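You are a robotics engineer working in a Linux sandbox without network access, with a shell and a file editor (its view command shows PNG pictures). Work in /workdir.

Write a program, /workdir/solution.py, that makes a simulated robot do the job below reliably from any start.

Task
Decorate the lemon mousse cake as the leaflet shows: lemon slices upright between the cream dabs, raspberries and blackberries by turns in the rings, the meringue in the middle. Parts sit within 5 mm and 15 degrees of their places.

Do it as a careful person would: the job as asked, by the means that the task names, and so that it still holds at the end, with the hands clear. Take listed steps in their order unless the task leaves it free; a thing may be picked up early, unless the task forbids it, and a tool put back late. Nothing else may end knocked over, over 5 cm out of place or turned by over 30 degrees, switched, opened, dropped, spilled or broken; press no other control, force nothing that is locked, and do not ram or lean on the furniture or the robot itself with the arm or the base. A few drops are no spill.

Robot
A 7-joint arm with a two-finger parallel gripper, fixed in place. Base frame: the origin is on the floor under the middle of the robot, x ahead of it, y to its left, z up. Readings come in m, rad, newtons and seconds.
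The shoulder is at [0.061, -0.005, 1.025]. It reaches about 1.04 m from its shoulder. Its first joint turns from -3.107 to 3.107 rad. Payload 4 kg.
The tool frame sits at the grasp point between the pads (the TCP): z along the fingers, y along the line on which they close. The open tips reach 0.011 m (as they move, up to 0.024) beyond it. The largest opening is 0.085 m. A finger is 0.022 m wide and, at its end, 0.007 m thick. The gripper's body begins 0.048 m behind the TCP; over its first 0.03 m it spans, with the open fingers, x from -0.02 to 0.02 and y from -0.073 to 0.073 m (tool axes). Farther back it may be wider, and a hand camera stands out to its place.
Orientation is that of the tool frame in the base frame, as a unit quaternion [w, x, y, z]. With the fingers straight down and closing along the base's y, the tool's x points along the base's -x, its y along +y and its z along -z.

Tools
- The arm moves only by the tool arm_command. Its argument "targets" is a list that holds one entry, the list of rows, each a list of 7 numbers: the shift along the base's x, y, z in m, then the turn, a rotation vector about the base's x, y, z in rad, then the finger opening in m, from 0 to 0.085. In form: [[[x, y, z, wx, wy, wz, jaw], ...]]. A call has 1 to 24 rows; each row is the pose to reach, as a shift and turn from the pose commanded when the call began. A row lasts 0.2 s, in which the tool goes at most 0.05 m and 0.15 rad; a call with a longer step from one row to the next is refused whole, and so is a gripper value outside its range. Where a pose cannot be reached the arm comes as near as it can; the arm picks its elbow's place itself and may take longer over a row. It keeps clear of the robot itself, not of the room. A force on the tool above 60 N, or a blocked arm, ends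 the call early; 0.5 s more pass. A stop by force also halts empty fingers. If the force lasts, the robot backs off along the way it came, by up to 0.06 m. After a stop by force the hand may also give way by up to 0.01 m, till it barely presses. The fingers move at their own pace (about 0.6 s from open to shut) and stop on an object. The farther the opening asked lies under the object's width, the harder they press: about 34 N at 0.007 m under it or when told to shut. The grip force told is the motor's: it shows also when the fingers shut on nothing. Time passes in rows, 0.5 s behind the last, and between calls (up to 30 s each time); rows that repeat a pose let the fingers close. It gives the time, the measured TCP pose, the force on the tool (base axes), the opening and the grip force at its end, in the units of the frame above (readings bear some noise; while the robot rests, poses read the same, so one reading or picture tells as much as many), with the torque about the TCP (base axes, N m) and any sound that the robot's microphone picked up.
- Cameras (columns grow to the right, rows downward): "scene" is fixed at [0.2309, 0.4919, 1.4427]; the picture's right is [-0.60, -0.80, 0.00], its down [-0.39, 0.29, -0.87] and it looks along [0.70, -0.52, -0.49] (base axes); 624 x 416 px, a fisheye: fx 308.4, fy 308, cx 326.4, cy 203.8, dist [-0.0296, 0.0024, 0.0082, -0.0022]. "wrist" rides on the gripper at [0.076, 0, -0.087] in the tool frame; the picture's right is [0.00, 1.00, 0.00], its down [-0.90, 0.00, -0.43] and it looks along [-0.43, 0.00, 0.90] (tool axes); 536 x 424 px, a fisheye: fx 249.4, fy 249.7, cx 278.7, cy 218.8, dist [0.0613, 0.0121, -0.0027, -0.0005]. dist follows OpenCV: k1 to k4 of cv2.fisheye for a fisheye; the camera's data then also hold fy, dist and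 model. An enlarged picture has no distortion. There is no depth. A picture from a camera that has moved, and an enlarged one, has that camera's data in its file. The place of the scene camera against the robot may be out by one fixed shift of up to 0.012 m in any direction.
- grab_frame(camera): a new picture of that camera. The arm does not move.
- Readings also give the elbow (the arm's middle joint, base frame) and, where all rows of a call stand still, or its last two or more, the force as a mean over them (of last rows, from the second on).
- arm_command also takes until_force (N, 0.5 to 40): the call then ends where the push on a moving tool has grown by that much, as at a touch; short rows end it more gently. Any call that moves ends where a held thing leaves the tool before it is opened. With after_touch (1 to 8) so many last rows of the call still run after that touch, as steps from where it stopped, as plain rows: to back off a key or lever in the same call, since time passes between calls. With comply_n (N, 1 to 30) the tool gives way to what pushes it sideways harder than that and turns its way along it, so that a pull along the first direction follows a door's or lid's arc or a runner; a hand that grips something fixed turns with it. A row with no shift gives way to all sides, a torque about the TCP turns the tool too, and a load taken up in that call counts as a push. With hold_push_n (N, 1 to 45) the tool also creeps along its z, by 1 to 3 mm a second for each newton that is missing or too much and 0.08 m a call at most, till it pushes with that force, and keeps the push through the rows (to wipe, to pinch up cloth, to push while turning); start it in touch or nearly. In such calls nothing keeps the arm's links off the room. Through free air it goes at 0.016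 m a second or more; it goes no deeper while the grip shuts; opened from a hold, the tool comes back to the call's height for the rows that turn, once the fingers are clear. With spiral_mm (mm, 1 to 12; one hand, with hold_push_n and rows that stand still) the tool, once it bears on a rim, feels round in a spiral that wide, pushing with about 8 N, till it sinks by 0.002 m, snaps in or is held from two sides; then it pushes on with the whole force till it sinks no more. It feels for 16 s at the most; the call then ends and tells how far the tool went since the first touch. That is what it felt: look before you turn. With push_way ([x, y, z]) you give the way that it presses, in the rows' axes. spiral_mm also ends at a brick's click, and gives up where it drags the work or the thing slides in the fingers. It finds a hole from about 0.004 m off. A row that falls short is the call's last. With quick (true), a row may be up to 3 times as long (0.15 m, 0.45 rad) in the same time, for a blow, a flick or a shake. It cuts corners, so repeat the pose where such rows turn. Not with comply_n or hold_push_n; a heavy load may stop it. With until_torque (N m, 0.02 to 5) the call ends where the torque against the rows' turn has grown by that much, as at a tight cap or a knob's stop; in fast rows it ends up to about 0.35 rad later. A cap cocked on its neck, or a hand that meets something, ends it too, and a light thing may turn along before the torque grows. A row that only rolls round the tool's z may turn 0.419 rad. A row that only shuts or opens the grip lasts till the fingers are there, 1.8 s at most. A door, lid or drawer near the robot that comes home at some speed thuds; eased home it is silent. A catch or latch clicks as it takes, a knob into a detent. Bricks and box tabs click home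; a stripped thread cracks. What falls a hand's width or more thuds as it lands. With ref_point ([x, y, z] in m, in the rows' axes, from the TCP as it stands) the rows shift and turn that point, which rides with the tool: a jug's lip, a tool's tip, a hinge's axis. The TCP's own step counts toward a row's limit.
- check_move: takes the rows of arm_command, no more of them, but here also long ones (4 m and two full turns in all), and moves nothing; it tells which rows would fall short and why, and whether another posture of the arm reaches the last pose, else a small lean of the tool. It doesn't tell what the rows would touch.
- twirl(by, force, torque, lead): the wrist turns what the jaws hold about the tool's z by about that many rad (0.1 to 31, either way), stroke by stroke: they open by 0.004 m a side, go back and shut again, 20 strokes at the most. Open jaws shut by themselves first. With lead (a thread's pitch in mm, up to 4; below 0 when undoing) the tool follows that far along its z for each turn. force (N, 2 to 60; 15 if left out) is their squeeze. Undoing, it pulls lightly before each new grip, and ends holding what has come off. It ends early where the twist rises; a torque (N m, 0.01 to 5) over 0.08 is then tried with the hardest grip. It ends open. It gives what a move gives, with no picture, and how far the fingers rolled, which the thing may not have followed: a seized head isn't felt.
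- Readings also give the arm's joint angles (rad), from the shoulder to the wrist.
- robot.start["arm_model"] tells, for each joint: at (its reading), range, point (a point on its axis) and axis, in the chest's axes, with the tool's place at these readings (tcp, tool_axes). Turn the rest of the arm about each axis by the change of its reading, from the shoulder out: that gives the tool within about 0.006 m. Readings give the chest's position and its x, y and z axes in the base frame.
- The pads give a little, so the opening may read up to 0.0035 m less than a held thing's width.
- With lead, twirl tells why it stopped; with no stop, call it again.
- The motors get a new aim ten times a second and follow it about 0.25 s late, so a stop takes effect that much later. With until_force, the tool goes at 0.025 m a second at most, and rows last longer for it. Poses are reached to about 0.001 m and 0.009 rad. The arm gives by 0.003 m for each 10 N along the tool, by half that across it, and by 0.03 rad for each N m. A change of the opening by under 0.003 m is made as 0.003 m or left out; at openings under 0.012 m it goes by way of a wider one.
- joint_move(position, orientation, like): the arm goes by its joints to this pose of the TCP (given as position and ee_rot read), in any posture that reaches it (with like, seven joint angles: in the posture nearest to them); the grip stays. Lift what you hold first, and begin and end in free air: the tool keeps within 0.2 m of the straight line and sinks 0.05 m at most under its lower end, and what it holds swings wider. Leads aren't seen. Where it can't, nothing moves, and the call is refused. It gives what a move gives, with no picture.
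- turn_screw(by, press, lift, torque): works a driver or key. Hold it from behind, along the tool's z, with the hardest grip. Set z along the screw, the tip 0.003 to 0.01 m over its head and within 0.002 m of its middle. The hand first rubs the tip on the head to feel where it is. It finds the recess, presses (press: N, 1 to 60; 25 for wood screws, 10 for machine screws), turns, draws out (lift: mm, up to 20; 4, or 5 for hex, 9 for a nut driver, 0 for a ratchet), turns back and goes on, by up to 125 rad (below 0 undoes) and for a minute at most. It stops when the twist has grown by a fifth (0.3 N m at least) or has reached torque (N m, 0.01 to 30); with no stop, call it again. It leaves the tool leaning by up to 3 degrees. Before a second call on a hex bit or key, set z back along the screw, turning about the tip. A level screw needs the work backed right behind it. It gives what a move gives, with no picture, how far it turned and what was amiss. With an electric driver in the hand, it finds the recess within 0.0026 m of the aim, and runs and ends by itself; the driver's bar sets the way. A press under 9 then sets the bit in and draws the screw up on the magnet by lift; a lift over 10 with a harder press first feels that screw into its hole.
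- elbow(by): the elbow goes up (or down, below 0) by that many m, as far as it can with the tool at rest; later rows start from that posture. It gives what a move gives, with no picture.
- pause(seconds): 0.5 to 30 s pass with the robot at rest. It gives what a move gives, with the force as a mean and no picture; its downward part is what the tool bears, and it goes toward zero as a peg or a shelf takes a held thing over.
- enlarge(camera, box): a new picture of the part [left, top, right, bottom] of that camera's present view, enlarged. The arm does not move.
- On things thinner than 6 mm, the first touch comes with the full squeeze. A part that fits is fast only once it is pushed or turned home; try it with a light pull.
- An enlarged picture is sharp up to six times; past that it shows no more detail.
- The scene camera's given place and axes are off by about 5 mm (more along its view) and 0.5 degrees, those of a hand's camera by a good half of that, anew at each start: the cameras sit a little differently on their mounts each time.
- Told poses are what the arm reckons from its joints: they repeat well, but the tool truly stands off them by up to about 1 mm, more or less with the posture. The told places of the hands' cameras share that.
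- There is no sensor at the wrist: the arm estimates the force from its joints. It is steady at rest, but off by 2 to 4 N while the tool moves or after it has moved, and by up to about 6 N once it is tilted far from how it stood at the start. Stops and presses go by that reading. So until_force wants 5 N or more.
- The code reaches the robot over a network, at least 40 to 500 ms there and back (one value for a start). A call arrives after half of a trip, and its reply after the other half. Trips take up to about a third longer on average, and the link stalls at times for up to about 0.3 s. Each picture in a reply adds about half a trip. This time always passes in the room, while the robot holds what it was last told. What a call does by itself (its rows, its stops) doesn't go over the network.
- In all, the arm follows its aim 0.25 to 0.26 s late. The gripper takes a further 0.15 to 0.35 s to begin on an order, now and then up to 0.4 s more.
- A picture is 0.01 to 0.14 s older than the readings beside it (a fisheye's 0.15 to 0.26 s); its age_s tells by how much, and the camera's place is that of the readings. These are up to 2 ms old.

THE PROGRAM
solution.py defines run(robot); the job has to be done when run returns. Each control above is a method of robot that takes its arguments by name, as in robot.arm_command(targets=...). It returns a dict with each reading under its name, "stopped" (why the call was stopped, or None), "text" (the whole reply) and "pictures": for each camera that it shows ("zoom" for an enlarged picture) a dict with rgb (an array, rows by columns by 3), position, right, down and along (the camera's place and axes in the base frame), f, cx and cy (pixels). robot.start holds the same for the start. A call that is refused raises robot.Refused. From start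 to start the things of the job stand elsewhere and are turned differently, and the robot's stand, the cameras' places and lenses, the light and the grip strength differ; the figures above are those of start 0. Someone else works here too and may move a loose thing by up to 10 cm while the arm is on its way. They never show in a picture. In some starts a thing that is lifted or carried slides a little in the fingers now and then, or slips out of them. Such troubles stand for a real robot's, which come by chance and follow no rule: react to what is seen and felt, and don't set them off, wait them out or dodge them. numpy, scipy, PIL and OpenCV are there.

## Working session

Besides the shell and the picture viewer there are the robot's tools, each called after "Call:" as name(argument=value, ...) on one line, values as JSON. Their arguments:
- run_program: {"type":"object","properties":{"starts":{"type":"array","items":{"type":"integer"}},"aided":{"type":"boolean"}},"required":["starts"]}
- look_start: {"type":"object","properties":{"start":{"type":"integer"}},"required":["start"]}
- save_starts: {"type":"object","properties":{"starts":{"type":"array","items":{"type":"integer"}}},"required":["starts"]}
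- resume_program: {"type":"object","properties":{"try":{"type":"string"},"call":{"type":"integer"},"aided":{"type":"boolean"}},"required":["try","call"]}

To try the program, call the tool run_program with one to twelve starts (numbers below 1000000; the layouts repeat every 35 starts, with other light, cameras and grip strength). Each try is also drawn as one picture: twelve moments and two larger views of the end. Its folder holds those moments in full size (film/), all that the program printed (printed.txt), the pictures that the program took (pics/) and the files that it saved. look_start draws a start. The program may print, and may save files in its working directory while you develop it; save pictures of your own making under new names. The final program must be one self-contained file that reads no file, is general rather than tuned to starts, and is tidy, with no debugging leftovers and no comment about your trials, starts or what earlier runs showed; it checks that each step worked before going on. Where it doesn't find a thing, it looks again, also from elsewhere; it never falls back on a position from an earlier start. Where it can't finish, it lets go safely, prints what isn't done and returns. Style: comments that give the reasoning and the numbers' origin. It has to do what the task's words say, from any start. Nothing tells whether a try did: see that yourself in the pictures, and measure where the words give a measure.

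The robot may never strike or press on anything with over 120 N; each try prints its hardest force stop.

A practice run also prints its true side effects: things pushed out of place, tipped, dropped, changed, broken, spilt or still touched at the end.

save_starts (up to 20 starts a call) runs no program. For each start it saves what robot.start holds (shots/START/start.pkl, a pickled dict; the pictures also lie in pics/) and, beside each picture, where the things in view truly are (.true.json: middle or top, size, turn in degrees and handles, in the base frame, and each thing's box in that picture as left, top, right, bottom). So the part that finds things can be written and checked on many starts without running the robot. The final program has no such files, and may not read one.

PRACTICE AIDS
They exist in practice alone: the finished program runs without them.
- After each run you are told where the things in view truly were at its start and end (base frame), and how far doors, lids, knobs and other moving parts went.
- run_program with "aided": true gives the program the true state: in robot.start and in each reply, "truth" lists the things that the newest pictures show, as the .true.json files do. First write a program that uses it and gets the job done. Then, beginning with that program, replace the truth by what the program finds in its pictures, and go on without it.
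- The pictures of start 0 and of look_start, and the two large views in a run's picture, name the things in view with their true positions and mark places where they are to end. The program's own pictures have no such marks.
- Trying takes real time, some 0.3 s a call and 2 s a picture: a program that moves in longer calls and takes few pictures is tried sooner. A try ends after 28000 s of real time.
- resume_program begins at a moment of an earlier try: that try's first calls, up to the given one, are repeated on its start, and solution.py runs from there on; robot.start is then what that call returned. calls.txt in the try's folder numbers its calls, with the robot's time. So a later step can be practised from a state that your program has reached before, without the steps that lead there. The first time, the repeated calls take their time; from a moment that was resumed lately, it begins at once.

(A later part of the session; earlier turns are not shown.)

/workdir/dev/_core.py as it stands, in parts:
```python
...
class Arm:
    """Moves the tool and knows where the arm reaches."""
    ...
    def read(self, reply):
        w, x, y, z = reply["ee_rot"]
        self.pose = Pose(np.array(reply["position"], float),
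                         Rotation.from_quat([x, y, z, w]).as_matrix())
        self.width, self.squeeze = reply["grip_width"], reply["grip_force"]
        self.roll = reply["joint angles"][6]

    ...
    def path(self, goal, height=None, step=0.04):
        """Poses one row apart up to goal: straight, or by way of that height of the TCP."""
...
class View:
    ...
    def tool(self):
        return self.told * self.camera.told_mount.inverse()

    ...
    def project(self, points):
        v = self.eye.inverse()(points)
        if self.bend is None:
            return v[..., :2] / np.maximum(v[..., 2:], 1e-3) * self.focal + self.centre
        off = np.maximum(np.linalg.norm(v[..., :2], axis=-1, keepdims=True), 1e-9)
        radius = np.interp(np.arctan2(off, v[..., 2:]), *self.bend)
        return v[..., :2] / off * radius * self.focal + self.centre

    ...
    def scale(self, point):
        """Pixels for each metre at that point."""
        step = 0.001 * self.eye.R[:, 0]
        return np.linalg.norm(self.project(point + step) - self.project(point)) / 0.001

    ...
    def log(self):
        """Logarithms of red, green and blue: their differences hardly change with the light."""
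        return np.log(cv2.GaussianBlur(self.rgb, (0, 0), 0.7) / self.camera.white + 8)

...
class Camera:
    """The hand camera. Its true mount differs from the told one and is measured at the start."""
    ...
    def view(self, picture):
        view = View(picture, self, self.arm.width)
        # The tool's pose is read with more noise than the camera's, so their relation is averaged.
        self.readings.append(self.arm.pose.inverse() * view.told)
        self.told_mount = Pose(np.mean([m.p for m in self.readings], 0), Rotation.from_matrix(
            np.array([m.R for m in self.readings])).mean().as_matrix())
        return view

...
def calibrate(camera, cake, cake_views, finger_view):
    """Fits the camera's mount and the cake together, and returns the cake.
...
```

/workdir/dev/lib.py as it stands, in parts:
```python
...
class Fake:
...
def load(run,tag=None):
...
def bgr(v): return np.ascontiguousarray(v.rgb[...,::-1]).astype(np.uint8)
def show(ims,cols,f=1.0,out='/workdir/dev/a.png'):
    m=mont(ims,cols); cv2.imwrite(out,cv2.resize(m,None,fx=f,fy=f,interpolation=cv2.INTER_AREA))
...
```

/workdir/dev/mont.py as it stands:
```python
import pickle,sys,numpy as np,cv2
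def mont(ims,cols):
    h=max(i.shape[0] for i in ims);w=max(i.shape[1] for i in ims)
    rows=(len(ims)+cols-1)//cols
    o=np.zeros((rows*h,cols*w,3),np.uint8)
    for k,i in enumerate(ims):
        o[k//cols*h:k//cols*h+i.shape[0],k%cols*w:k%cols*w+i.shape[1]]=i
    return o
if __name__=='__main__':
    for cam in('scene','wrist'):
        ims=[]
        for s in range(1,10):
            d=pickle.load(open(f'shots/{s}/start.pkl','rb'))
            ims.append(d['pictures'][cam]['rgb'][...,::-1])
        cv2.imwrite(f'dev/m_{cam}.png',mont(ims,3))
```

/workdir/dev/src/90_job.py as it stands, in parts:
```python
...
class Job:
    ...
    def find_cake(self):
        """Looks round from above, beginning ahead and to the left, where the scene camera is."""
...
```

View /workdir/runs/015_start0/film.png

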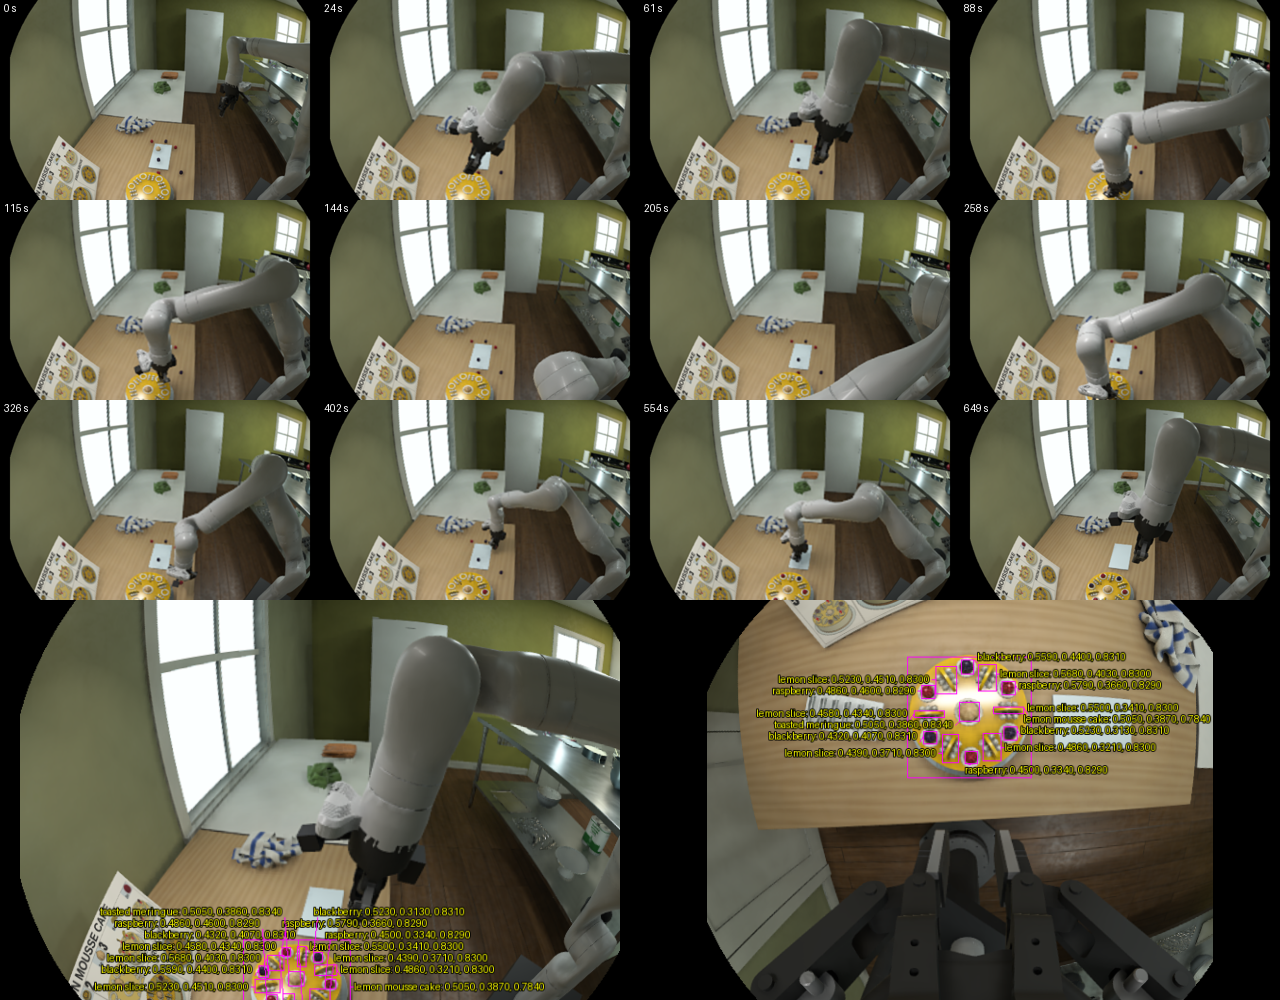

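```bash
cd /workdir/dev && cat > score.py <<'E'
"""score.py PREFIX : judges aided runs by the truth in their logs"""
import sys,glob,pickle,re,numpy as np
def judge(T):
    cake=[t for t in T if 'mousse cake' in t['name']]
    if not cake: return 'no cake in truth'
    c=np.array(cake[0]['centre']); yaw=np.radians(cake[0]['yaw']); out=[]; ok=True; par={}
    for name,z in(('meringue',.834),('lemon slice',.8305),('raspberry',.8285),('blackberry',.8305)):
        P=[t for t in T if name in t['name'] and 'rack' not in t['name']]; e=[]; used=set()
        for t in P:
            d=np.array(t['centre'])-c; a=np.arctan2(d[1],d[0])-yaw
            off=0 if name=='lemon slice' else np.pi/6; k=round((a-off)/(np.pi/3)); w=yaw+off+k*np.pi/3
            r={'meringue':0,'lemon slice':.067}.get(name,.076); g=np.r_[c[:2]+r*np.array([np.cos(w),np.sin(w)]),z]
            m=np.linalg.norm(t['centre']-g)*1e3; tw=abs((t['yaw']-np.degrees(w)+90)%180-90) if name=='lemon slice' else 0
            e.append('%.1f'%m+('/t%d'%t['tilt'] if t.get('tilt') else '')+('/y%d'%tw if tw>3 else '')); used.add(k%6); par.setdefault(name,set()).add(k%2)
            ok&=m<5 and t.get('tilt',0)<15 and tw<15
        ok&=len(used)=={'meringue':1,'lemon slice':6}.get(name,3); out.append(name[0]+' '+' '.join(e))
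    ok&=len(par.get('raspberry',()))==1 and len(par.get('blackberry',()))==1 and par['raspberry']!=par['blackberry']
    return ('OK  ' if ok else 'FAIL')+' '+' | '.join(out)
if __name__=='__main__':
  for r in sorted(sum([glob.glob(f'/workdir/runs/{p}*') for p in sys.argv[1:]],[])):
    L=pickle.load(open(r+'/log.pkl','rb')); T=[e['reply']['truth'] for e in L if e['reply'].get('truth')]
    print(r[14:],judge(T[-1]) if T else '')
    for l in open(r+'/out.txt'):
        if 'TROUBLE' in l or 'Error' in l or 'NOT' in l: print('     ',l.strip()[:110])
E
python score.py 015
```

```text
015_start0 OK   m 1.0 | l 1.1 1.8 2.7 2.1 0.8 1.4 | r 0.6 1.1 1.1 | b 1.1 0.7 0.9
015_start1 OK   m 1.0 | l 0.7 1.2 0.9 0.9 0.8 1.3 | r 0.7 0.6 0.9 | b 1.2 0.9 0.9
      [138 204] TROUBLE a move ended early: stopped in row 4: the held thing left the tool; the commanded pose is no
      [233 333] TROUBLE the raspberry is not where it was
```

Call:
run_program(starts=[2,4,9,10,17,25], aided=true)

```text
start 2: the program ran to its end; ended at 790 s after 541 calls; force stops 0; side effects: none; picture: runs/016_start2/film.png
truly, at the start (base frame, m): lemon mousse cake middle [0.54, 0.275, 0.784], turned 32.0 degrees; lemon slice middle [0.403, 0.417, 0.76], turned -142.0 degrees; lemon slice middle [0.384, 0.442, 0.76], turned -142.0 degrees; lemon slice middle [0.365, 0.466, 0.76], turned -142.0 degrees; lemon slice middle [0.346, 0.491, 0.76], turned -142.0 degrees; lemon slice middle [0.327, 0.515, 0.76], turned -142.0 degrees; lemon slice middle [0.308, 0.54, 0.76], turned -142.0 degrees; raspberry middle [0.713, 0.11, 0.759], turned -176.0 degrees; blackberry middle [0.774, 0.143, 0.75], turned 138.0 degrees; raspberry middle [0.741, 0.171, 0.75], turned 135.0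 degrees; blackberry middle [0.599, 0.095, 0.753], turned -43.0 degrees; raspberry middle [0.68, 0.145, 0.759], turned -150.0 degrees; blackberry middle [0.636, 0.062, 0.753], turned -166.0 degrees; toasted meringue middle [0.769, 0.069, 0.764], turned 135.0 degrees; china berry board middle [0.72, 0.083, 0.744], turned -45.0 degrees
truly, at the end (base frame, m): lemon mousse cake middle [0.54, 0.275, 0.784], turned 32.0 degrees; lemon slice middle [0.48, 0.306, 0.83], turned 152.0 degrees; lemon slice middle [0.483, 0.239, 0.83], turned -148.0 degrees; lemon slice middle [0.542, 0.207, 0.83], turned -88.0 degrees; lemon slice middle [0.598, 0.243, 0.83], turned 152.0 degrees; lemon slice middle [0.596, 0.31, 0.83], turned -148.0 degrees; lemon slice middle [0.537, 0.341, 0.83], turned -88.0 degrees; raspberry middle [0.581, 0.21, 0.829], turned 172.0 degrees; blackberry middle [0.499, 0.339, 0.831], turned 127.0 degrees; raspberry middle [0.575, 0.341, 0.829], turned 74.0 degrees; blackberry middle [0.505, 0.207, 0.831], turned -87.0 degrees; raspberry middle [0.464, 0.272, 0.829], turned -132.0 degrees; blackberry middle [0.617, 0.277, 0.831], turned 180.0 degrees; toasted meringue middle [0.54, 0.274, 0.834], turned 120.0 degrees

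start 4: the program ran to its end; ended at 619 s after 491 calls; force stops 0; side effects: none; picture: runs/016_start4/film.png
truly, at the start (base frame, m): lemon mousse cake middle [0.496, 0.388, 0.784], turned -51.0 degrees; lemon slice middle [0.345, 0.502, 0.76], turned -122.0 degrees; lemon slice middle [0.318, 0.519, 0.76], turned -122.0 degrees; lemon slice middle [0.292, 0.535, 0.76], turned -122.0 degrees; lemon slice middle [0.266, 0.552, 0.76], turned -122.0 degrees; lemon slice middle [0.24, 0.569, 0.76], turned -122.0 degrees; lemon slice middle [0.214, 0.585, 0.76], turned -122.0 degrees; raspberry middle [0.699, 0.066, 0.751], turned 9.0 degrees; blackberry middle [0.591, 0.247, 0.753], turned -160.0 degrees; raspberry middle [0.622, 0.195, 0.758], turned 140.0 degrees; blackberry middle [0.825, 0.154, 0.75], turned -107.0 degrees; raspberry middle [0.681, 0.127, 0.758], turned 10.0 degrees; blackberry middle [0.77, 0.137, 0.76], turned 127.0 degrees; toasted meringue middle [0.739, 0.187, 0.764], turned -62.0 degrees; fruit slice rack middle [0.279, 0.544, 0.748], turned -32.0 degrees
truly, at the end (base frame, m): lemon mousse cake middle [0.496, 0.388, 0.784], turned -51.0 degrees; lemon slice middle [0.429, 0.378, 0.83], turned -171.0 degrees; lemon slice middle [0.471, 0.326, 0.83], turned -111.0 degrees; lemon slice middle [0.538, 0.336, 0.83], turned 129.0 degrees; lemon slice middle [0.561, 0.399, 0.83], turned -171.0 degrees; lemon slice middle [0.52, 0.451, 0.83], turned -111.0 degrees; lemon slice middle [0.454, 0.44, 0.83], turned -52.0 degrees; raspberry middle [0.484, 0.464, 0.829], turned -8.0 degrees; blackberry middle [0.507, 0.313, 0.831], turned -112.0 degrees; raspberry middle [0.436, 0.341, 0.829], turned -177.0 degrees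; blackberry middle [0.425, 0.416, 0.831], turned 65.0 degrees; raspberry middle [0.566, 0.361, 0.829], turned 75.0 degrees; blackberry middle [0.555, 0.435, 0.831], turned -122.0 degrees; toasted meringue middle [0.495, 0.389, 0.834], turned -40.0 degrees

start 9: the program ran to its end; ended at 560 s after 428 calls; force stops 0; side effects: none; picture: runs/016_start9/film.png
truly, at the start (base frame, m): lemon mousse cake middle [0.513, 0.43, 0.784], turned -143.0 degrees; lemon slice middle [0.357, 0.517, 0.76], turned -135.0 degrees; lemon slice middle [0.336, 0.538, 0.76], turned -135.0 degrees; lemon slice middle [0.314, 0.56, 0.76], turned -135.0 degrees; lemon slice middle [0.292, 0.582, 0.76], turned -135.0 degrees; lemon slice middle [0.27, 0.604, 0.76], turned -135.0 degrees; lemon slice middle [0.248, 0.626, 0.76], turned -135.0 degrees; raspberry middle [0.6, 0.234, 0.759], turned -113.0 degrees; blackberry middle [0.679, 0.307, 0.753], turned 146.0 degrees; raspberry middle [0.681, 0.156, 0.759], turned -20.0 degrees; blackberry middle [0.643, 0.119, 0.753], turned 2.0 degrees; raspberry middle [0.638, 0.215, 0.759], turned -73.0 degrees; blackberry middle [0.68, 0.076, 0.75], turned 132.0 degrees; toasted meringue middle [0.733, 0.175, 0.764], turned 135.0 degrees; fruit slice rack middle [0.303, 0.571, 0.748], turned -45.0 degrees
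truly, at the end (base frame, m): lemon mousse cake middle [0.513, 0.43, 0.784], turned -143.0 degrees; lemon slice middle [0.46, 0.389, 0.83], turned -143.0 degrees; lemon slice middle [0.522, 0.363, 0.83], turned -83.0 degrees; lemon slice middle [0.576, 0.404, 0.83], turned 157.0 degrees; lemon slice middle [0.566, 0.471, 0.83], turned -143.0 degrees; lemon slice middle [0.505, 0.496, 0.83], turned -83.0 degrees; lemon slice middle [0.452, 0.456, 0.83], turned 157.0 degrees; raspberry middle [0.484, 0.36, 0.829], turned -85.0 degrees; blackberry middle [0.438, 0.421, 0.831], turned -149.0 degrees; raspberry middle [0.467, 0.491, 0.829], turned 3.0 degrees; blackberry middle [0.559, 0.37, 0.831], turned 17.0 degrees; raspberry middle [0.588, 0.44, 0.829], turned -62.0 degrees; blackberry middle [0.543, 0.5, 0.831], turned -144.0 degrees; toasted meringue middle [0.513, 0.43, 0.834], turned 153.0 degrees; fruit slice rack middle [0.302, 0.572, 0.748], turned -45.0 degrees

start 10: the program ran to its end; ended at 539 s after 448 calls; force stops 0; side effects: none; picture: runs/016_start10/film.png
truly, at the start (base frame, m): lemon mousse cake middle [0.413, 0.457, 0.784], turned -43.0 degrees; lemon slice middle [0.251, 0.552, 0.76], turned -135.0 degrees; lemon slice middle [0.229, 0.574, 0.76], turned -135.0 degrees; lemon slice middle [0.208, 0.596, 0.76], turned -135.0 degrees; lemon slice middle [0.186, 0.618, 0.76], turned -135.0 degrees; lemon slice middle [0.164, 0.64, 0.76], turned -135.0 degrees; lemon slice middle [0.142, 0.661, 0.76], turned -135.0 degrees; raspberry middle [0.659, 0.128, 0.75], turned 45.0 degrees; blackberry middle [0.612, 0.302, 0.753], turned 49.0 degrees; raspberry middle [0.643, 0.268, 0.751], turned -23.0 degrees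; blackberry middle [0.502, 0.224, 0.76], turned -141.0 degrees; raspberry middle [0.553, 0.283, 0.758], turned -179.0 degrees; blackberry middle [0.709, 0.201, 0.753], turned 85.0 degrees; toasted meringue middle [0.625, 0.205, 0.764], turned 140.0 degrees
truly, at the end (base frame, m): lemon mousse cake middle [0.413, 0.457, 0.784], turned -43.0 degrees; lemon slice middle [0.348, 0.439, 0.83], turned -163.0 degrees; lemon slice middle [0.23, 0.573, 0.76], turned -135.0 degrees; lemon slice middle [0.398, 0.392, 0.83], turned -103.0 degrees; lemon slice middle [0.463, 0.412, 0.83], turned 138.0 degrees; lemon slice middle [0.477, 0.477, 0.83], turned -163.0 degrees; lemon slice middle [0.428, 0.523, 0.83], turned -103.0 degrees; raspberry middle [0.487, 0.441, 0.829], turned 151.0 degrees; blackberry middle [0.465, 0.513, 0.831], turned 103.0 degrees; raspberry middle [0.391, 0.53, 0.829], turned -39.0 degrees; blackberry middle [0.436, 0.385, 0.831], turned -154.0 degrees; raspberry middle [0.362, 0.402, 0.829], turned -173.0 degrees; blackberry middle [0.339, 0.476, 0.831], turned 137.0 degrees; toasted meringue middle [0.413, 0.458, 0.834], turned 167.0 degrees

start 17: the program ran to its end; ended at 652 s after 512 calls; force stops 0; side effects: none; picture: runs/016_start17/film.png
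truly, at the start (base frame, m): lemon mousse cake middle [0.476, 0.443, 0.784], turned 148.0 degrees; lemon slice middle [0.334, 0.558, 0.76], turned -142.0 degrees; lemon slice middle [0.315, 0.582, 0.76], turned -142.0 degrees; lemon slice middle [0.296, 0.607, 0.76], turned -142.0 degrees; lemon slice middle [0.277, 0.631, 0.76], turned -142.0 degrees; lemon slice middle [0.258, 0.655, 0.76], turned -142.0 degrees; lemon slice middle [0.239, 0.68, 0.76], turned -142.0 degrees; raspberry middle [0.697, 0.353, 0.75], turned 134.0 degrees; blackberry middle [0.576, 0.313, 0.75], turned -135.0 degrees; raspberry middle [0.793, 0.199, 0.75], turned 44.0 degrees; blackberry middle [0.677, 0.154, 0.753], turned 126.0 degrees; raspberry middle [0.799, 0.258, 0.751], turned -49.0 degrees; blackberry middle [0.663, 0.246, 0.761], turned 124.0 degrees; toasted meringue middle [0.733, 0.245, 0.764], turned 135.0 degrees; fruit slice rack middle [0.286, 0.619, 0.748], turned -52.0 degrees
truly, at the end (base frame, m): lemon mousse cake middle [0.476, 0.443, 0.784], turned 148.0 degrees; lemon slice middle [0.417, 0.412, 0.83], turned -152.0 degrees; lemon slice middle [0.474, 0.375, 0.83], turned -92.0 degrees; lemon slice middle [0.533, 0.408, 0.83], turned 148.0 degrees; lemon slice middle [0.419, 0.479, 0.83], turned 148.0 degrees; lemon slice middle [0.535, 0.475, 0.83], turned -152.0 degrees; lemon slice middle [0.479, 0.509, 0.83], turned -92.0 degrees; raspberry middle [0.436, 0.379, 0.829], turned 177.0 degrees; blackberry middle [0.512, 0.375, 0.831], turned -107.0 degrees; raspberry middle [0.553, 0.44, 0.829], turned 99.0 degrees; blackberry middle [0.517, 0.507, 0.831], turned 128.0 degrees; raspberry middle [0.441, 0.51, 0.829], turned -110.0 degrees; blackberry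 middle [0.4, 0.446, 0.831], turned -171.0 degrees; toasted meringue middle [0.476, 0.443, 0.834], turned 163.0 degrees

start 25: the program ran to its end; ended at 697 s after 434 calls; force stops 0; side effects: none; picture: runs/016_start25/film.png
truly, at the start (base frame, m): lemon mousse cake middle [0.544, 0.251, 0.784], turned -48.0 degrees; lemon slice middle [0.385, 0.33, 0.76], turned -145.0 degrees; lemon slice middle [0.368, 0.356, 0.76], turned -145.0 degrees; lemon slice middle [0.35, 0.381, 0.76], turned -145.0 degrees; lemon slice middle [0.333, 0.407, 0.76], turned -145.0 degrees; lemon slice middle [0.315, 0.432, 0.76], turned -145.0 degrees; lemon slice middle [0.297, 0.458, 0.76], turned -145.0 degrees; raspberry middle [0.824, -0.059, 0.749], turned 49.0 degrees; blackberry middle [0.703, 0.031, 0.761], turned 85.0 degrees; raspberry middle [0.723, -0.025, 0.759], turned 177.0 degrees; blackberry middle [0.587, 0.034, 0.753], turned -140.0 degrees; raspberry middle [0.902, -0.013, 0.751], turned 130.0 degrees; blackberry middle [0.654, -0.016, 0.753], turned -133.0 degrees; toasted meringue middle [0.769, -0.002, 0.764], turned 135.0 degrees; fruit slice rack middle [0.341, 0.394, 0.748], turned -55.0 degrees
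truly, at the end (base frame, m): lemon mousse cake middle [0.544, 0.251, 0.784], turned -48.0 degrees; lemon slice middle [0.478, 0.237, 0.83], turned -168.0 degrees; lemon slice middle [0.523, 0.187, 0.83], turned -108.0 degrees; lemon slice middle [0.588, 0.202, 0.83], turned 132.0 degrees; lemon slice middle [0.609, 0.265, 0.83], turned -168.0 degrees; lemon slice middle [0.564, 0.315, 0.83], turned -108.0 degrees; lemon slice middle [0.498, 0.302, 0.83], turned 132.0 degrees; raspberry middle [0.616, 0.228, 0.829], turned 8.0 degrees; blackberry middle [0.471, 0.276, 0.831], turned 148.0 degrees; raspberry middle [0.488, 0.201, 0.829], turned -162.0 degrees; blackberry middle [0.56, 0.177, 0.831], turned -137.0 degrees; raspberry middle [0.902, -0.013, 0.751], turned 131.0 degrees; blackberry middle [0.601, 0.302, 0.831], turned -113.0 degrees; toasted meringue middle [0.544, 0.252, 0.834], turned 164.0 degrees; fruit slice rack middle [0.341, 0.394, 0.748], turned -56.0 degrees
```

```bash
cd /workdir/dev; python score.py 016; grep -B14 -A22 TROUBLE ../runs/016_start10/out.txt | cut -c1-130 | head -60
```

```text
016_start10 FAIL m 1.0 | l 1.9 166.9/y88 0.6 1.3 0.7 0.9 | r 1.2 0.6 1.1 | b 0.7 1.1 2.0
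      [73 88] TROUBLE the lemon slice cannot be got at
      [191 226] TROUBLE the lemon slice cannot be got at
      [197 233] TROUBLE the lemon slice cannot be got at
      [203 240] TROUBLE the lemon slice cannot be got at
      [209 248] TROUBLE the lemon slice cannot be got at
      [215 255] TROUBLE the lemon slice cannot be got at
      [221 262] TROUBLE the lemon slice cannot be got at
016_start17 OK   m 0.0 | l 0.7 1.2 0.7 0.7 0.8 1.3 | r 0.7 1.2 0.9 | b 1.1 1.0 0.6
      [138 167] TROUBLE a move ended early: stopped in row 3: the held thing left the tool; the commanded pose is no
016_start2 OK   m 1.0 | l 1.1 0.7 1.2 1.4 1.1 1.3 | r 1.0 1.4 0.6 | b 1.0 1.2 1.3
      [19 36] TROUBLE the meringue has been moved
      [32 55] TROUBLE a move ended early: stopped in row 1: the held thing left the tool; the commanded pose is now 
016_start25 FAIL m 1.0 | l 0.7 0.6 1.3 0.7 0.9 1.8 | r 0.8 1.1 381.4 | b 1.7 0.6 0.7
016_start4 OK   m 1.4 | l 1.1 1.2 0.5 1.4 0.7 0.5 | r 1.1 1.3 1.1 | b 1.0 0.9 1.0
      [168 212] TROUBLE a move ended early: stopped in row 7: the held thing left the tool; the commanded pose is no
      [176 223] TROUBLE the lemon slice cannot be got at
      [211 271] TROUBLE a move ended early: stopped in row 4: the held thing left the tool; the commanded pose is no
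016_start9 OK   m 0.0 | l 1.0 1.1 1.4 1.0 0.7 0.9 | r 0.9 0.6 1.0 | b 0.7 0.9 0.6
      [283 367] TROUBLE the raspberry is not where it was
[45 58] locate lemon slice [0.2307 0.5748 0.7491] tilt 0 misfit 0.4487 44 err [1.7 0.8 1.6] t0
[45 58] grasp True cost 0.0816 held [ 0.      0.     38.3994] lean 0.0
[47 62] hover 32 1.0641 err [1.5 0.9 1.6] t0
[51 66] close 0.0046 0.0028 [34.8, 33.8, 33.8]
[52 66] closed err [1.6 0.7 0.6] t0
[54 68] lifted err [0.9 1.  1.1] t1
[54 68] put [67.  -0.   1.5] heading -34.6078
[57 70] over [-0.021  -0.0524  0.    ] 0.9687 err [1.8 0.5 1.1] t1
[60 72] over [ 0.3266 -0.0652  0.    ] 0.9598 err [ 1.1 -0.2  0.1] t1
[67 81] inspect ['err [ 2.  -1.2  1.6] t0']
[67 81] --- lemon slice 2 0
[69 84] survey [0.4127 0.4583 0.8191] [0, 5, 3, 3] board True rack True leaflet True
[73 88] locate lemon slice [0.2308 0.5746 0.7543] tilt 176 misfit 0.4378 64 err [  2.6   0.3 -18.2] t0
[73 88] locate lemon slice [0.2086 0.5965 0.7491] tilt 0 misfit 0.3356 43 err [0.6 0.5 1.6] t0
[73 88] TROUBLE the lemon slice cannot be got at
[73 88] --- lemon slice 2 1
[75 91] survey [0.4131 0.458  0.8191] [0, 5, 3, 3] board True rack True leaflet True
[79 96] locate lemon slice [0.2087 0.5966 0.7491] tilt 0 misfit 0.4525 50 err [0.7 0.6 1.6] t0
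[79 96] locate lemon slice [0.1866 0.6185 0.7491] tilt 0 misfit 0.5505 43 err [0.6 0.5 1.6] t0
[79 96] locate lemon slice [0.231  0.5743 0.7491] tilt 0 misfit 0.5686 48 err [2.  0.3 1.6] t0
[79 96] grasp True cost 0.052 held [ 0.      0.     38.3994] lean 0.0
[81 99] hover 32 0.9689 err [0.7 0.6 1.6] t0
[85 104] close 0.0046 0.0048 [4.7, 5.3, 5.0]
[86 104] closed err [1.7 0.6 0.6] t0
[88 105] lifted err [1.6 0.5 1.3] t0
[88 105] put [33.5    58.0237  1.5   ] heading 32.2551
[91 109] over [0.4089 0.0474 0.    ] 0.9601 err [0.2 1.  0.9] t0
[94 110] over [ 0.2312 -0.2992  0.    ] 0.9256 err [0.8 1.1 1.4] t0
[101 121] inspect ['err [ 0.7 -0.2  1.6] t0']
[101 121] --- lemon slice 3 0
[103 123] survey [0.413  0.4581 0.8191] [0, 4, 3, 3] board True rack True leaflet True
[107 129] locate lemon slice [0.1867 0.6178 0.7491] tilt 0 misfit 0.4485 50 err [ 0.7 -0.2  1.6] t0
[107 129] locate lemon slice [0.1647 0.6398 0.7491] tilt 0 misfit 0.5827 43 err [ 0.7 -0.2  1.6] t0
[107 129] grasp True cost 0.1081 held [ 0.      0.     38.3994] lean 0.0
[109 132] hover 32 0.5612 err [ 0.7 -0.2  1.6] t0
[113 136] close 0.0046 0.0048 [5.7, 5.9, 5.6]
[114 136] closed err [0.7 0.9 0.6] t0
--
[159 189] survey [0.413  0.458  0.8191] [0, 2, 3, 3] board True rack True leaflet True
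[163 195] locate lemon slice [0.1434 0.6619 0.7491] tilt 0 misfit 0.3847 50 err [1.4 0.9 1.6] t0
[163 195] grasp True cost 0.0527 held [ 0.      0.     38.3994] lean 0.0
[165 198] hover 32 0.7899 err [1.4 0.9 1.6] t0
[169 202] close 0.0046 0.0048 [5.7, 6.1, 5.6]
[170 202] closed err [1.3 1.  0.6] t1
[172 204] lifted err [0.7 1.  0.8] t1
[172 204] put [-33.5    -58.0237   1.5   ] heading 26.3228
[175 207] over [0.4288 0.152  0.    ] 0.9576 err [0.5 1.3 1.5] t1
[178 208] over [ 0.4043 -0.2644  0.    ] 0.9796 err [0.3 1.  0.7] t1
[185 219] inspect ['err [ 1.2 -0.5  1.6] t0']
[185 219] --- lemon slice 6 0
[187 221] survey [0.413  0.4579 0.8191] [0, 1, 3, 3] board True rack True leaflet True
[191 226] locate lemon slice [0.2307 0.5742 0.7542] tilt 174 misfit 0.592 64 err [  1.8   0.5 -18.3] t0
[191 226] TROUBLE the lemon slice cannot be got at
[191 226] --- lemon slice 6 1
[193 228] survey [0.4128 0.4578 0.8191] [0, 1, 3, 3] board True rack True leaflet True
[197 233] locate lemon slice [0.2305 0.5738 0.7551] tilt 176 misfit 0.44 64 err [  1.4   0.5 -17.4] t0
[197 233] TROUBLE the lemon slice cannot be got at
[197 233] --- lemon slice 6 2
[199 236] survey [0.4126 0.4581 0.8191] [0, 1, 3, 3] board True rack True leaflet True
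[203 240] locate lemon slice [0.2306 0.5741 0.7547] tilt 175 misfit 0.4658 64 err [  1.5   0.5 -17.7] t0
```

```bash
cd /workdir/dev && grep -E 'grasp|aside|---|locate rasp' ../runs/016_start25/out.txt | grep -A24 -- '--- raspberry 9 0' | cut -c1-125; cat > slides.py <<'E'
import sys,glob,pickle,numpy as np
from scipy.spatial.transform import Rotation as Ro
np.set_printoptions(precision=1,suppress=True,linewidth=200)
for r in sorted(sum([glob.glob(f'/workdir/runs/{p}*') for p in sys.argv[1:]],[])):
    L=pickle.load(open(r+'/log.pkl','rb')); seq=None; P=R=None
    for i,e in enumerate(L[1:],1):
        rep=e['reply']
        if 'position' in rep: P=np.array(rep['position']); w,x,y,z=rep['ee_rot']; R=Ro.from_quat([x,y,z,w]).as_matrix()
        def near(name):
            T=[t for t in rep.get('truth') or [] if name in t['name'] and 'rack' not in t['name']]
            return min(T,key=lambda t:np.linalg.norm(t['centre']-P),default=None)
        if e['call']=='enlarge' and e['tag'].split()[0] in('closed','lifted','over12','over0'):
            name=e['tag'].split(' ',1)[1]; t=near(name)
            if t is None: continue
            q=(t['centre']-P)@R*1e3
            if e['tag'].startswith('closed'): q0=q; z0=P[2]; p0=P; t0=t['tilt']
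            elif np.linalg.norm(q-q0)>2.0 or abs(t['tilt']-t0)>3: print(r[14:],e['n'],e['tag'],'slid',q-q0,'tilt',t0,t['tilt'],'F',rep.get('grip_force')); q0=q; t0=t['tilt']
        if rep.get('stopped'):
            n=L[i+1]; rep=n['reply']; t=near(name); print(r[14:],e['n'],'SLIP',name,'rise %.0f'%(1e3*(P[2]-z0)),'away %.0f'%(1e3*np.linalg.norm((P-p0)[:2])),t and (t['centre'],t['tilt']),e['reply']['stopped'][:20],'w',e['reply']['grip_width'],e['reply']['grip_force'],e['reply'].get('sound'))
E
python slides.py 015 016; grep -h 'close 0.004' ../runs/01[56]*/out.txt | awk '{print $5}' | sort | uniq -c
```

```text
[316 514] --- raspberry 9 0
[322 524] locate raspberry [ 0.9012 -0.013   0.7408] tilt 0 misfit 0.1895 64 err [-0.8 -0.   0.3] t0
[322 524] grasp True cost 0.8776 held [-3.2539  0.     31.6656] lean 24.0
[345 561] --- blackberry 10 0
[351 571] grasp True cost 0.095 held [ 0.      0.     30.3572] lean 0.0
[374 602] --- blackberry 11 0
[380 613] grasp True cost 0.3249 held [ 0.      0.     32.3572] lean 0.0
[403 648] --- blackberry 12 0
[409 657] grasp True cost 0.1205 held [ 0.      0.     30.3572] lean 0.0
015_start1 138 SLIP lemon slice rise 40 away 1 ([0.363, 0.512, 0.76], 0) stopped in row 4: th w 0.004 0.0 None
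016_start17 138 SLIP lemon slice rise 38 away 1 ([0.277, 0.63, 0.76], 0) stopped in row 3: th w 0.004 0.0 None
016_start2 32 SLIP blackberry rise 0 away 173 ([0.636, 0.062, 0.753], 0) stopped in row 1: th w 0.0307 2.0 None
016_start2 138 over12 lemon slice slid [ 0.2 -0.1  4.4] tilt 1 0 F None
016_start2 166 over12 lemon slice slid [-0.7  0.4  3.4] tilt 0 0 F None
016_start25 88 over0 lemon slice slid [-0.5  0.8  3.2] tilt 0 0 F None
016_start25 141 over12 lemon slice slid [ 0.  -0.3  3.3] tilt 1 1 F None
016_start25 332 lifted raspberry slid [-17.6  -0.3  36.3] tilt 0 0 F None
016_start25 335 over12 raspberry slid [83.4 91.5 40.9] tilt 0 0 F None
016_start25 338 over0 raspberry slid [ 10.8   0.5 -25.5] tilt 0 0 F None
016_start4 168 SLIP lemon slice rise 92 away 191 ([0.429, 0.378, 0.83], 0) stopped in row 7: th w 0.004 0.2 None
016_start4 211 SLIP lemon slice rise 83 away 23 ([0.276, 0.444, 0.753], 1) stopped in row 4: th w 0.004 0.1 None
      1 0.0024
      1 0.0028
      6 0.0047
     29 0.0048
     15 0.0049
      1 0.0053
```

```bash
cd /workdir/dev && grep -A14 -- '--- raspberry 9 0' ../runs/016_start25/out.txt | cut -c1-125; echo; grep -B3 -A9 'TROUBLE' ../runs/016_start4/out.txt | grep -v '^\[[0-9 ]*\] \[{' | cut -c1-125 | head -44;  grep -B8 -A1 'left the' ../runs/016_start2/out.txt | cut -c1-200; python - <<'E'
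import pickle
L=pickle.load(open('/workdir/runs/016_start2/log.pkl','rb')); print(L[32]['reply']['text'][:700]); print(L[32]['kw']['targets'][0][:2])
L=pickle.load(open('/workdir/runs/016_start4/log.pkl','rb')); print(L[168]['reply']['text'][:900]); print([t for t in L[169]['reply']['truth'] if 'slice' in t['name']][-4:])
E
```

```text
[316 514] --- raspberry 9 0
[318 517] survey [0.5428 0.2511 0.8188] [0, 0, 1, 3] board True rack True leaflet True
[322 524] locate raspberry [ 0.9012 -0.013   0.7408] tilt 0 misfit 0.1895 64 err [-0.8 -0.   0.3] t0
[322 524] grasp True cost 0.8776 held [-3.2539  0.     31.6656] lean 24.0
[324 529] hover 32 0.3708 err [-0.8 -0.   0.3] t0
[329 537] close 0.0195 0.0197 [0.7, 0.2, 0.7]
[330 537] closed err [-1.7  0.2  0.3] t0
[332 539] lifted err [-0.5 -0.2 40.6] t0
[332 539] put [  0.  -76.    3.5] heading -95.826
[335 545] over [0.7778 0.0539 0.    ] 0.8098 err [ 39.5 124.5  43.6] t0
[338 548] over [-0.1947  0.4502  0.    ] 0.8171 err [ 40.1 124.2  15.9] t0
[345 561] inspect ['err [ 40.  124.3   0.3] t0']
[345 561] --- blackberry 10 0
[347 564] survey [0.5432 0.251  0.8188] [0, 0, 1, 3] board True rack True leaflet True
[351 571] locate blackberry [0.5863 0.034  0.7408] tilt 0 misfit 0.1329 64 err [-0.7 -0.   0.3] t0

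[165 209] closed err [-0.2  0.9  1.2] t0
[167 210] lifted err [-0.2  0.3  0.6] t0
[167 210] put [-33.5    -58.0237   1.5   ] heading 27.7517
[168 212] TROUBLE a move ended early: stopped in row 7: the held thing left the tool; the commanded pose is now the measured 
[169 212] --- lemon slice 5 1
[172 216] survey [0.4954 0.3888 0.8187] [0, 2, 3, 3] board True rack True leaflet True
[176 223] locate lemon slice [0.2133 0.5855 0.7534] tilt 175 misfit 0.3635 64 err [  0.3   0.8 -19.1] t0
[176 223] TROUBLE the lemon slice cannot be got at
[176 223] --- lemon slice 5 2
[178 227] survey [0.4955 0.3893 0.8187] [0, 2, 3, 3] board True rack True leaflet True
[182 233] locate lemon slice [0.364  0.5288 0.7543] tilt 34 misfit 0.2142 64 err [-0.4 -0.3  0.6] t34
[182 233] grasp False cost 0.541 held [-5.8713  0.     37.4695] lean 15.8651
[184 236] hover 32 0.5347 err [-0.4 -0.3  0.6] t34
[188 241] close 0.0046 0.0049 [3.1, 2.4, 2.8]
[189 241] closed err [-0.4 -0.3  0.6] t34
[191 242] lifted err [-0.5 -0.1  0.1] t34
[191 242] aside [0.2765 0.4433 0.7422] tilt 0.0
--
[208 268] closed err [ 0.1 -0.1  1.2] t0
[210 270] lifted err [-0.2  0.4  0.2] t0
[210 270] put [-33.5    -58.0237   1.5   ] heading 27.703
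[211 271] TROUBLE a move ended early: stopped in row 4: the held thing left the tool; the commanded pose is now the measured 
[212 271] --- lemon slice 5 4
[215 276] survey [0.4955 0.3891 0.8187] [0, 2, 3, 3] board True rack True leaflet True
[219 282] locate lemon slice [0.2755 0.4442 0.7407] tilt 0 misfit 0.3194 52 err [-0.5  0.2  1.2] t0
[219 282] grasp True cost 0.1025 held [ 0.      0.     38.3994] lean 0.0
[221 284] hover 32 0.4758 err [-0.5  0.2  1.2] t0
[225 289] close 0.0046 0.0049 [2.8, 3.2, 2.7]
[226 289] closed err [-0.4  0.5  0.2] t0
[228 290] lifted err [0.4 0.1 1.2] t1
[19 36] hover 0 None err [68.5 -9.9  0.4] t0
[19 36] TROUBLE the meringue has been moved
[19 36] --- meringue 0 1
[22 42] survey [0.5403 0.2745 0.8184] [1, 6, 3, 3] board True rack True leaflet True
[26 47] locate meringue [0.7008 0.0777 0.7484] tilt 0 misfit 0.6753 101 err [ 0.8 -0.3  0.4] t0
[26 47] locate raspberry [0.7159 0.1099 0.7507] tilt 20 misfit 0.6949 64 err [-0.7 -0.4  1.6] t0
[26 47] grasp True cost 0.0496 held [ 0.      0.     30.2592] lean 0.0
[28 50] hover 47 0.7327 err [ 0.8 -0.3  0.4] t0
[32 55] TROUBLE a move ended early: stopped in row 1: the held thing left the tool; the commanded pose is now the measured one
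[33 55] [{'name': 'toasted meringue', 'centre': [0.701, 0.077, 0.764], 'size': [0.031, 0.031, 0.032], 'yaw': 134.0, 'tilt': 0, 'foot_top_z': [0.748, 0.78]}] [0.7012 0.0778 0.7789]
clock: 55.3
position: [0.7012, 0.0778, 0.7789]
ee_rot: [0.0, 0.922, 0.388, 0.0]
contact_force: [-0.6, 2.2, -0.3]
mean force: [-0.38, 2.01, -0.24]
ft_torque: [-0.4, 0.08, 0.17]
grip_width: 0.0307
grip_force: 2.0
joint angles: [0.223, 1.059, 0.257, 0.997, -0.25, 1.112, 0.815]
elbow: [0.42, 0.0759, 1.2288]
joints allow a turn about the tool's z of: [4.189, -2.793]
chest position: [-0.0, -0.0, 1.0248]
chest axes: [[1.0, 0.0, 0.0], [0.0, 1.0, 0.0], [0.0, 0.0, 1.0]]
stopped in row 1: the held thing left the tool; the commanded pose is now the measured one
[[0.0, 0.0, 0.0, 0.0, 0.0, 0.0, 0.0298]]
clock: 212.5
position: [0.4166, 0.495, 0.8793]
ee_rot: [0.0, 0.846, 0.533, 0.0]
contact_force: [1.4, -1.8, 0.5]
ft_torque: [0.32, 0.07, -0.13]
grip_width: 0.004
grip_force: 0.2
joint angles: [0.754, 0.897, -0.435, 1.075, 0.354, 1.237, -0.033]
elbow: [0.3031, 0.2202, 1.289]
joints allow a turn about the tool's z of: [3.665, -3.491]
chest position: [0.0002, 0.0001, 1.0248]
chest axes: [[1.0, -0.0001, 0.0], [0.0001, 1.0, 0.0], [0.0, 0.0, 1.0]]
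stopped in row 7: the held thing left the tool; the commanded pose is now the measured one
[{'name': 'lemon slice', 'centre': [0.561, 0.399, 0.83], 'size': [0.05, 0.005, 0.025], 'yaw': -171.0, 'tilt': 0, 'foot_top_z': [0.818, 0.843]}, {'name': 'lemon slice', 'centre': [0.368, 0.535, 0.764], 'size': [0.05, 0.005, 0.025], 'yaw': -116.0, 'tilt': 34, 'foot_top_z': [0.74, 0.788]}, {'name': 'lemon slice', 'centre': [0.214, 0.585, 0.76], 'size': [0.05, 0.005, 0.025], 'yaw': -122.0, 'tilt': 0, 'foot_top_z': [0.748, 0.773]}, {'name': 'fruit slice rack', 'centre': [0.279, 0.544, 0.748], 'size': [0.19, 0.08, 0.016], 'yaw': -32.0, 'tilt': 0, 'foot_top_z': [0.74, 0.756]}]
```

```bash
cd /workdir/dev && python - <<'E'
p='lib.py'; s=open(p).read()
s+='''
def job_views(run,tags=None):
    """views of a job run, with the camera calibrated as the job did"""
    L=pickle.load(open(f'/workdir/runs/{run}/log.pkl','rb'))
    r=Fake(); r.start=L[0]['reply']; arm=Arm(r); cam=Camera(r,arm); V=[]
    files=iter(sorted((f for f in glob.glob(f'/workdir/runs/{run}/pics/*.png') if not os.path.basename(f).startswith('000')),key=lambda f:int(os.path.basename(f).split('_')[0])))
    for e in L[1:]:
        rep=e['reply']
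        if 'grip_width' in rep: arm.read(rep)
        for k,p in (rep.get('pictures') or {}).items():
            f=next(files,None); keep=f and (not tags or e['tag'].startswith(tuple(tags)+('cake','tips')))
            p=dict(p); p['rgb']=cv2.imread(f)[...,::-1] if keep else np.zeros((2,2,3))
            v=cam.view(p)
            if keep: v.tag=e['tag']; v.truth=rep.get('truth'); v.n=e['n']; v.run=run; v.file=f; v.armpose=arm.pose; v.dbg=e.get('dbg'); V.append(v)
    C=[v for v in V if v.tag=='cake'][-2:]; T=[v for v in V if v.tag=='tips'][-1]
    cake=calibrate(cam,find_cake(C[0]),C,T)
    return cam,[v for v in V if v.tag not in('cake','tips')],cake
def crop(v,p,r,size=260,im=None):
    im=bgr(v) if im is None else im; u=v.project(p); k=size/2/(r*v.scale(p))
    return cv2.warpAffine(im,np.array([[k,0,size/2-k*u[0]],[0,k,size/2-k*u[1]]]),(size,size),flags=cv2.INTER_AREA)
'''
open(p,'w').write(s)
E
cat > t_h.py <<'E'
from lib import *
ims=[]
for run,ns in(('016_start2',(138,24+8)),('016_start25',(88,)),('016_start17',(420,))):
    cam,V,cake=job_views(run,['closed','lifted','over']); V=[v for v in V if v.bend is None]
    for n in ns:
        C=[i for i,v in enumerate(V) if v.tag.startswith('closed') and v.n<=n] or [0]; i=C[-1]
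        for v in V[i:i+4]: ims.append(crop(v,v.tool(np.array([0,0,0.028])),0.032,330))
show(ims,4)
E
python t_h.py
```

```text
(no output)
```

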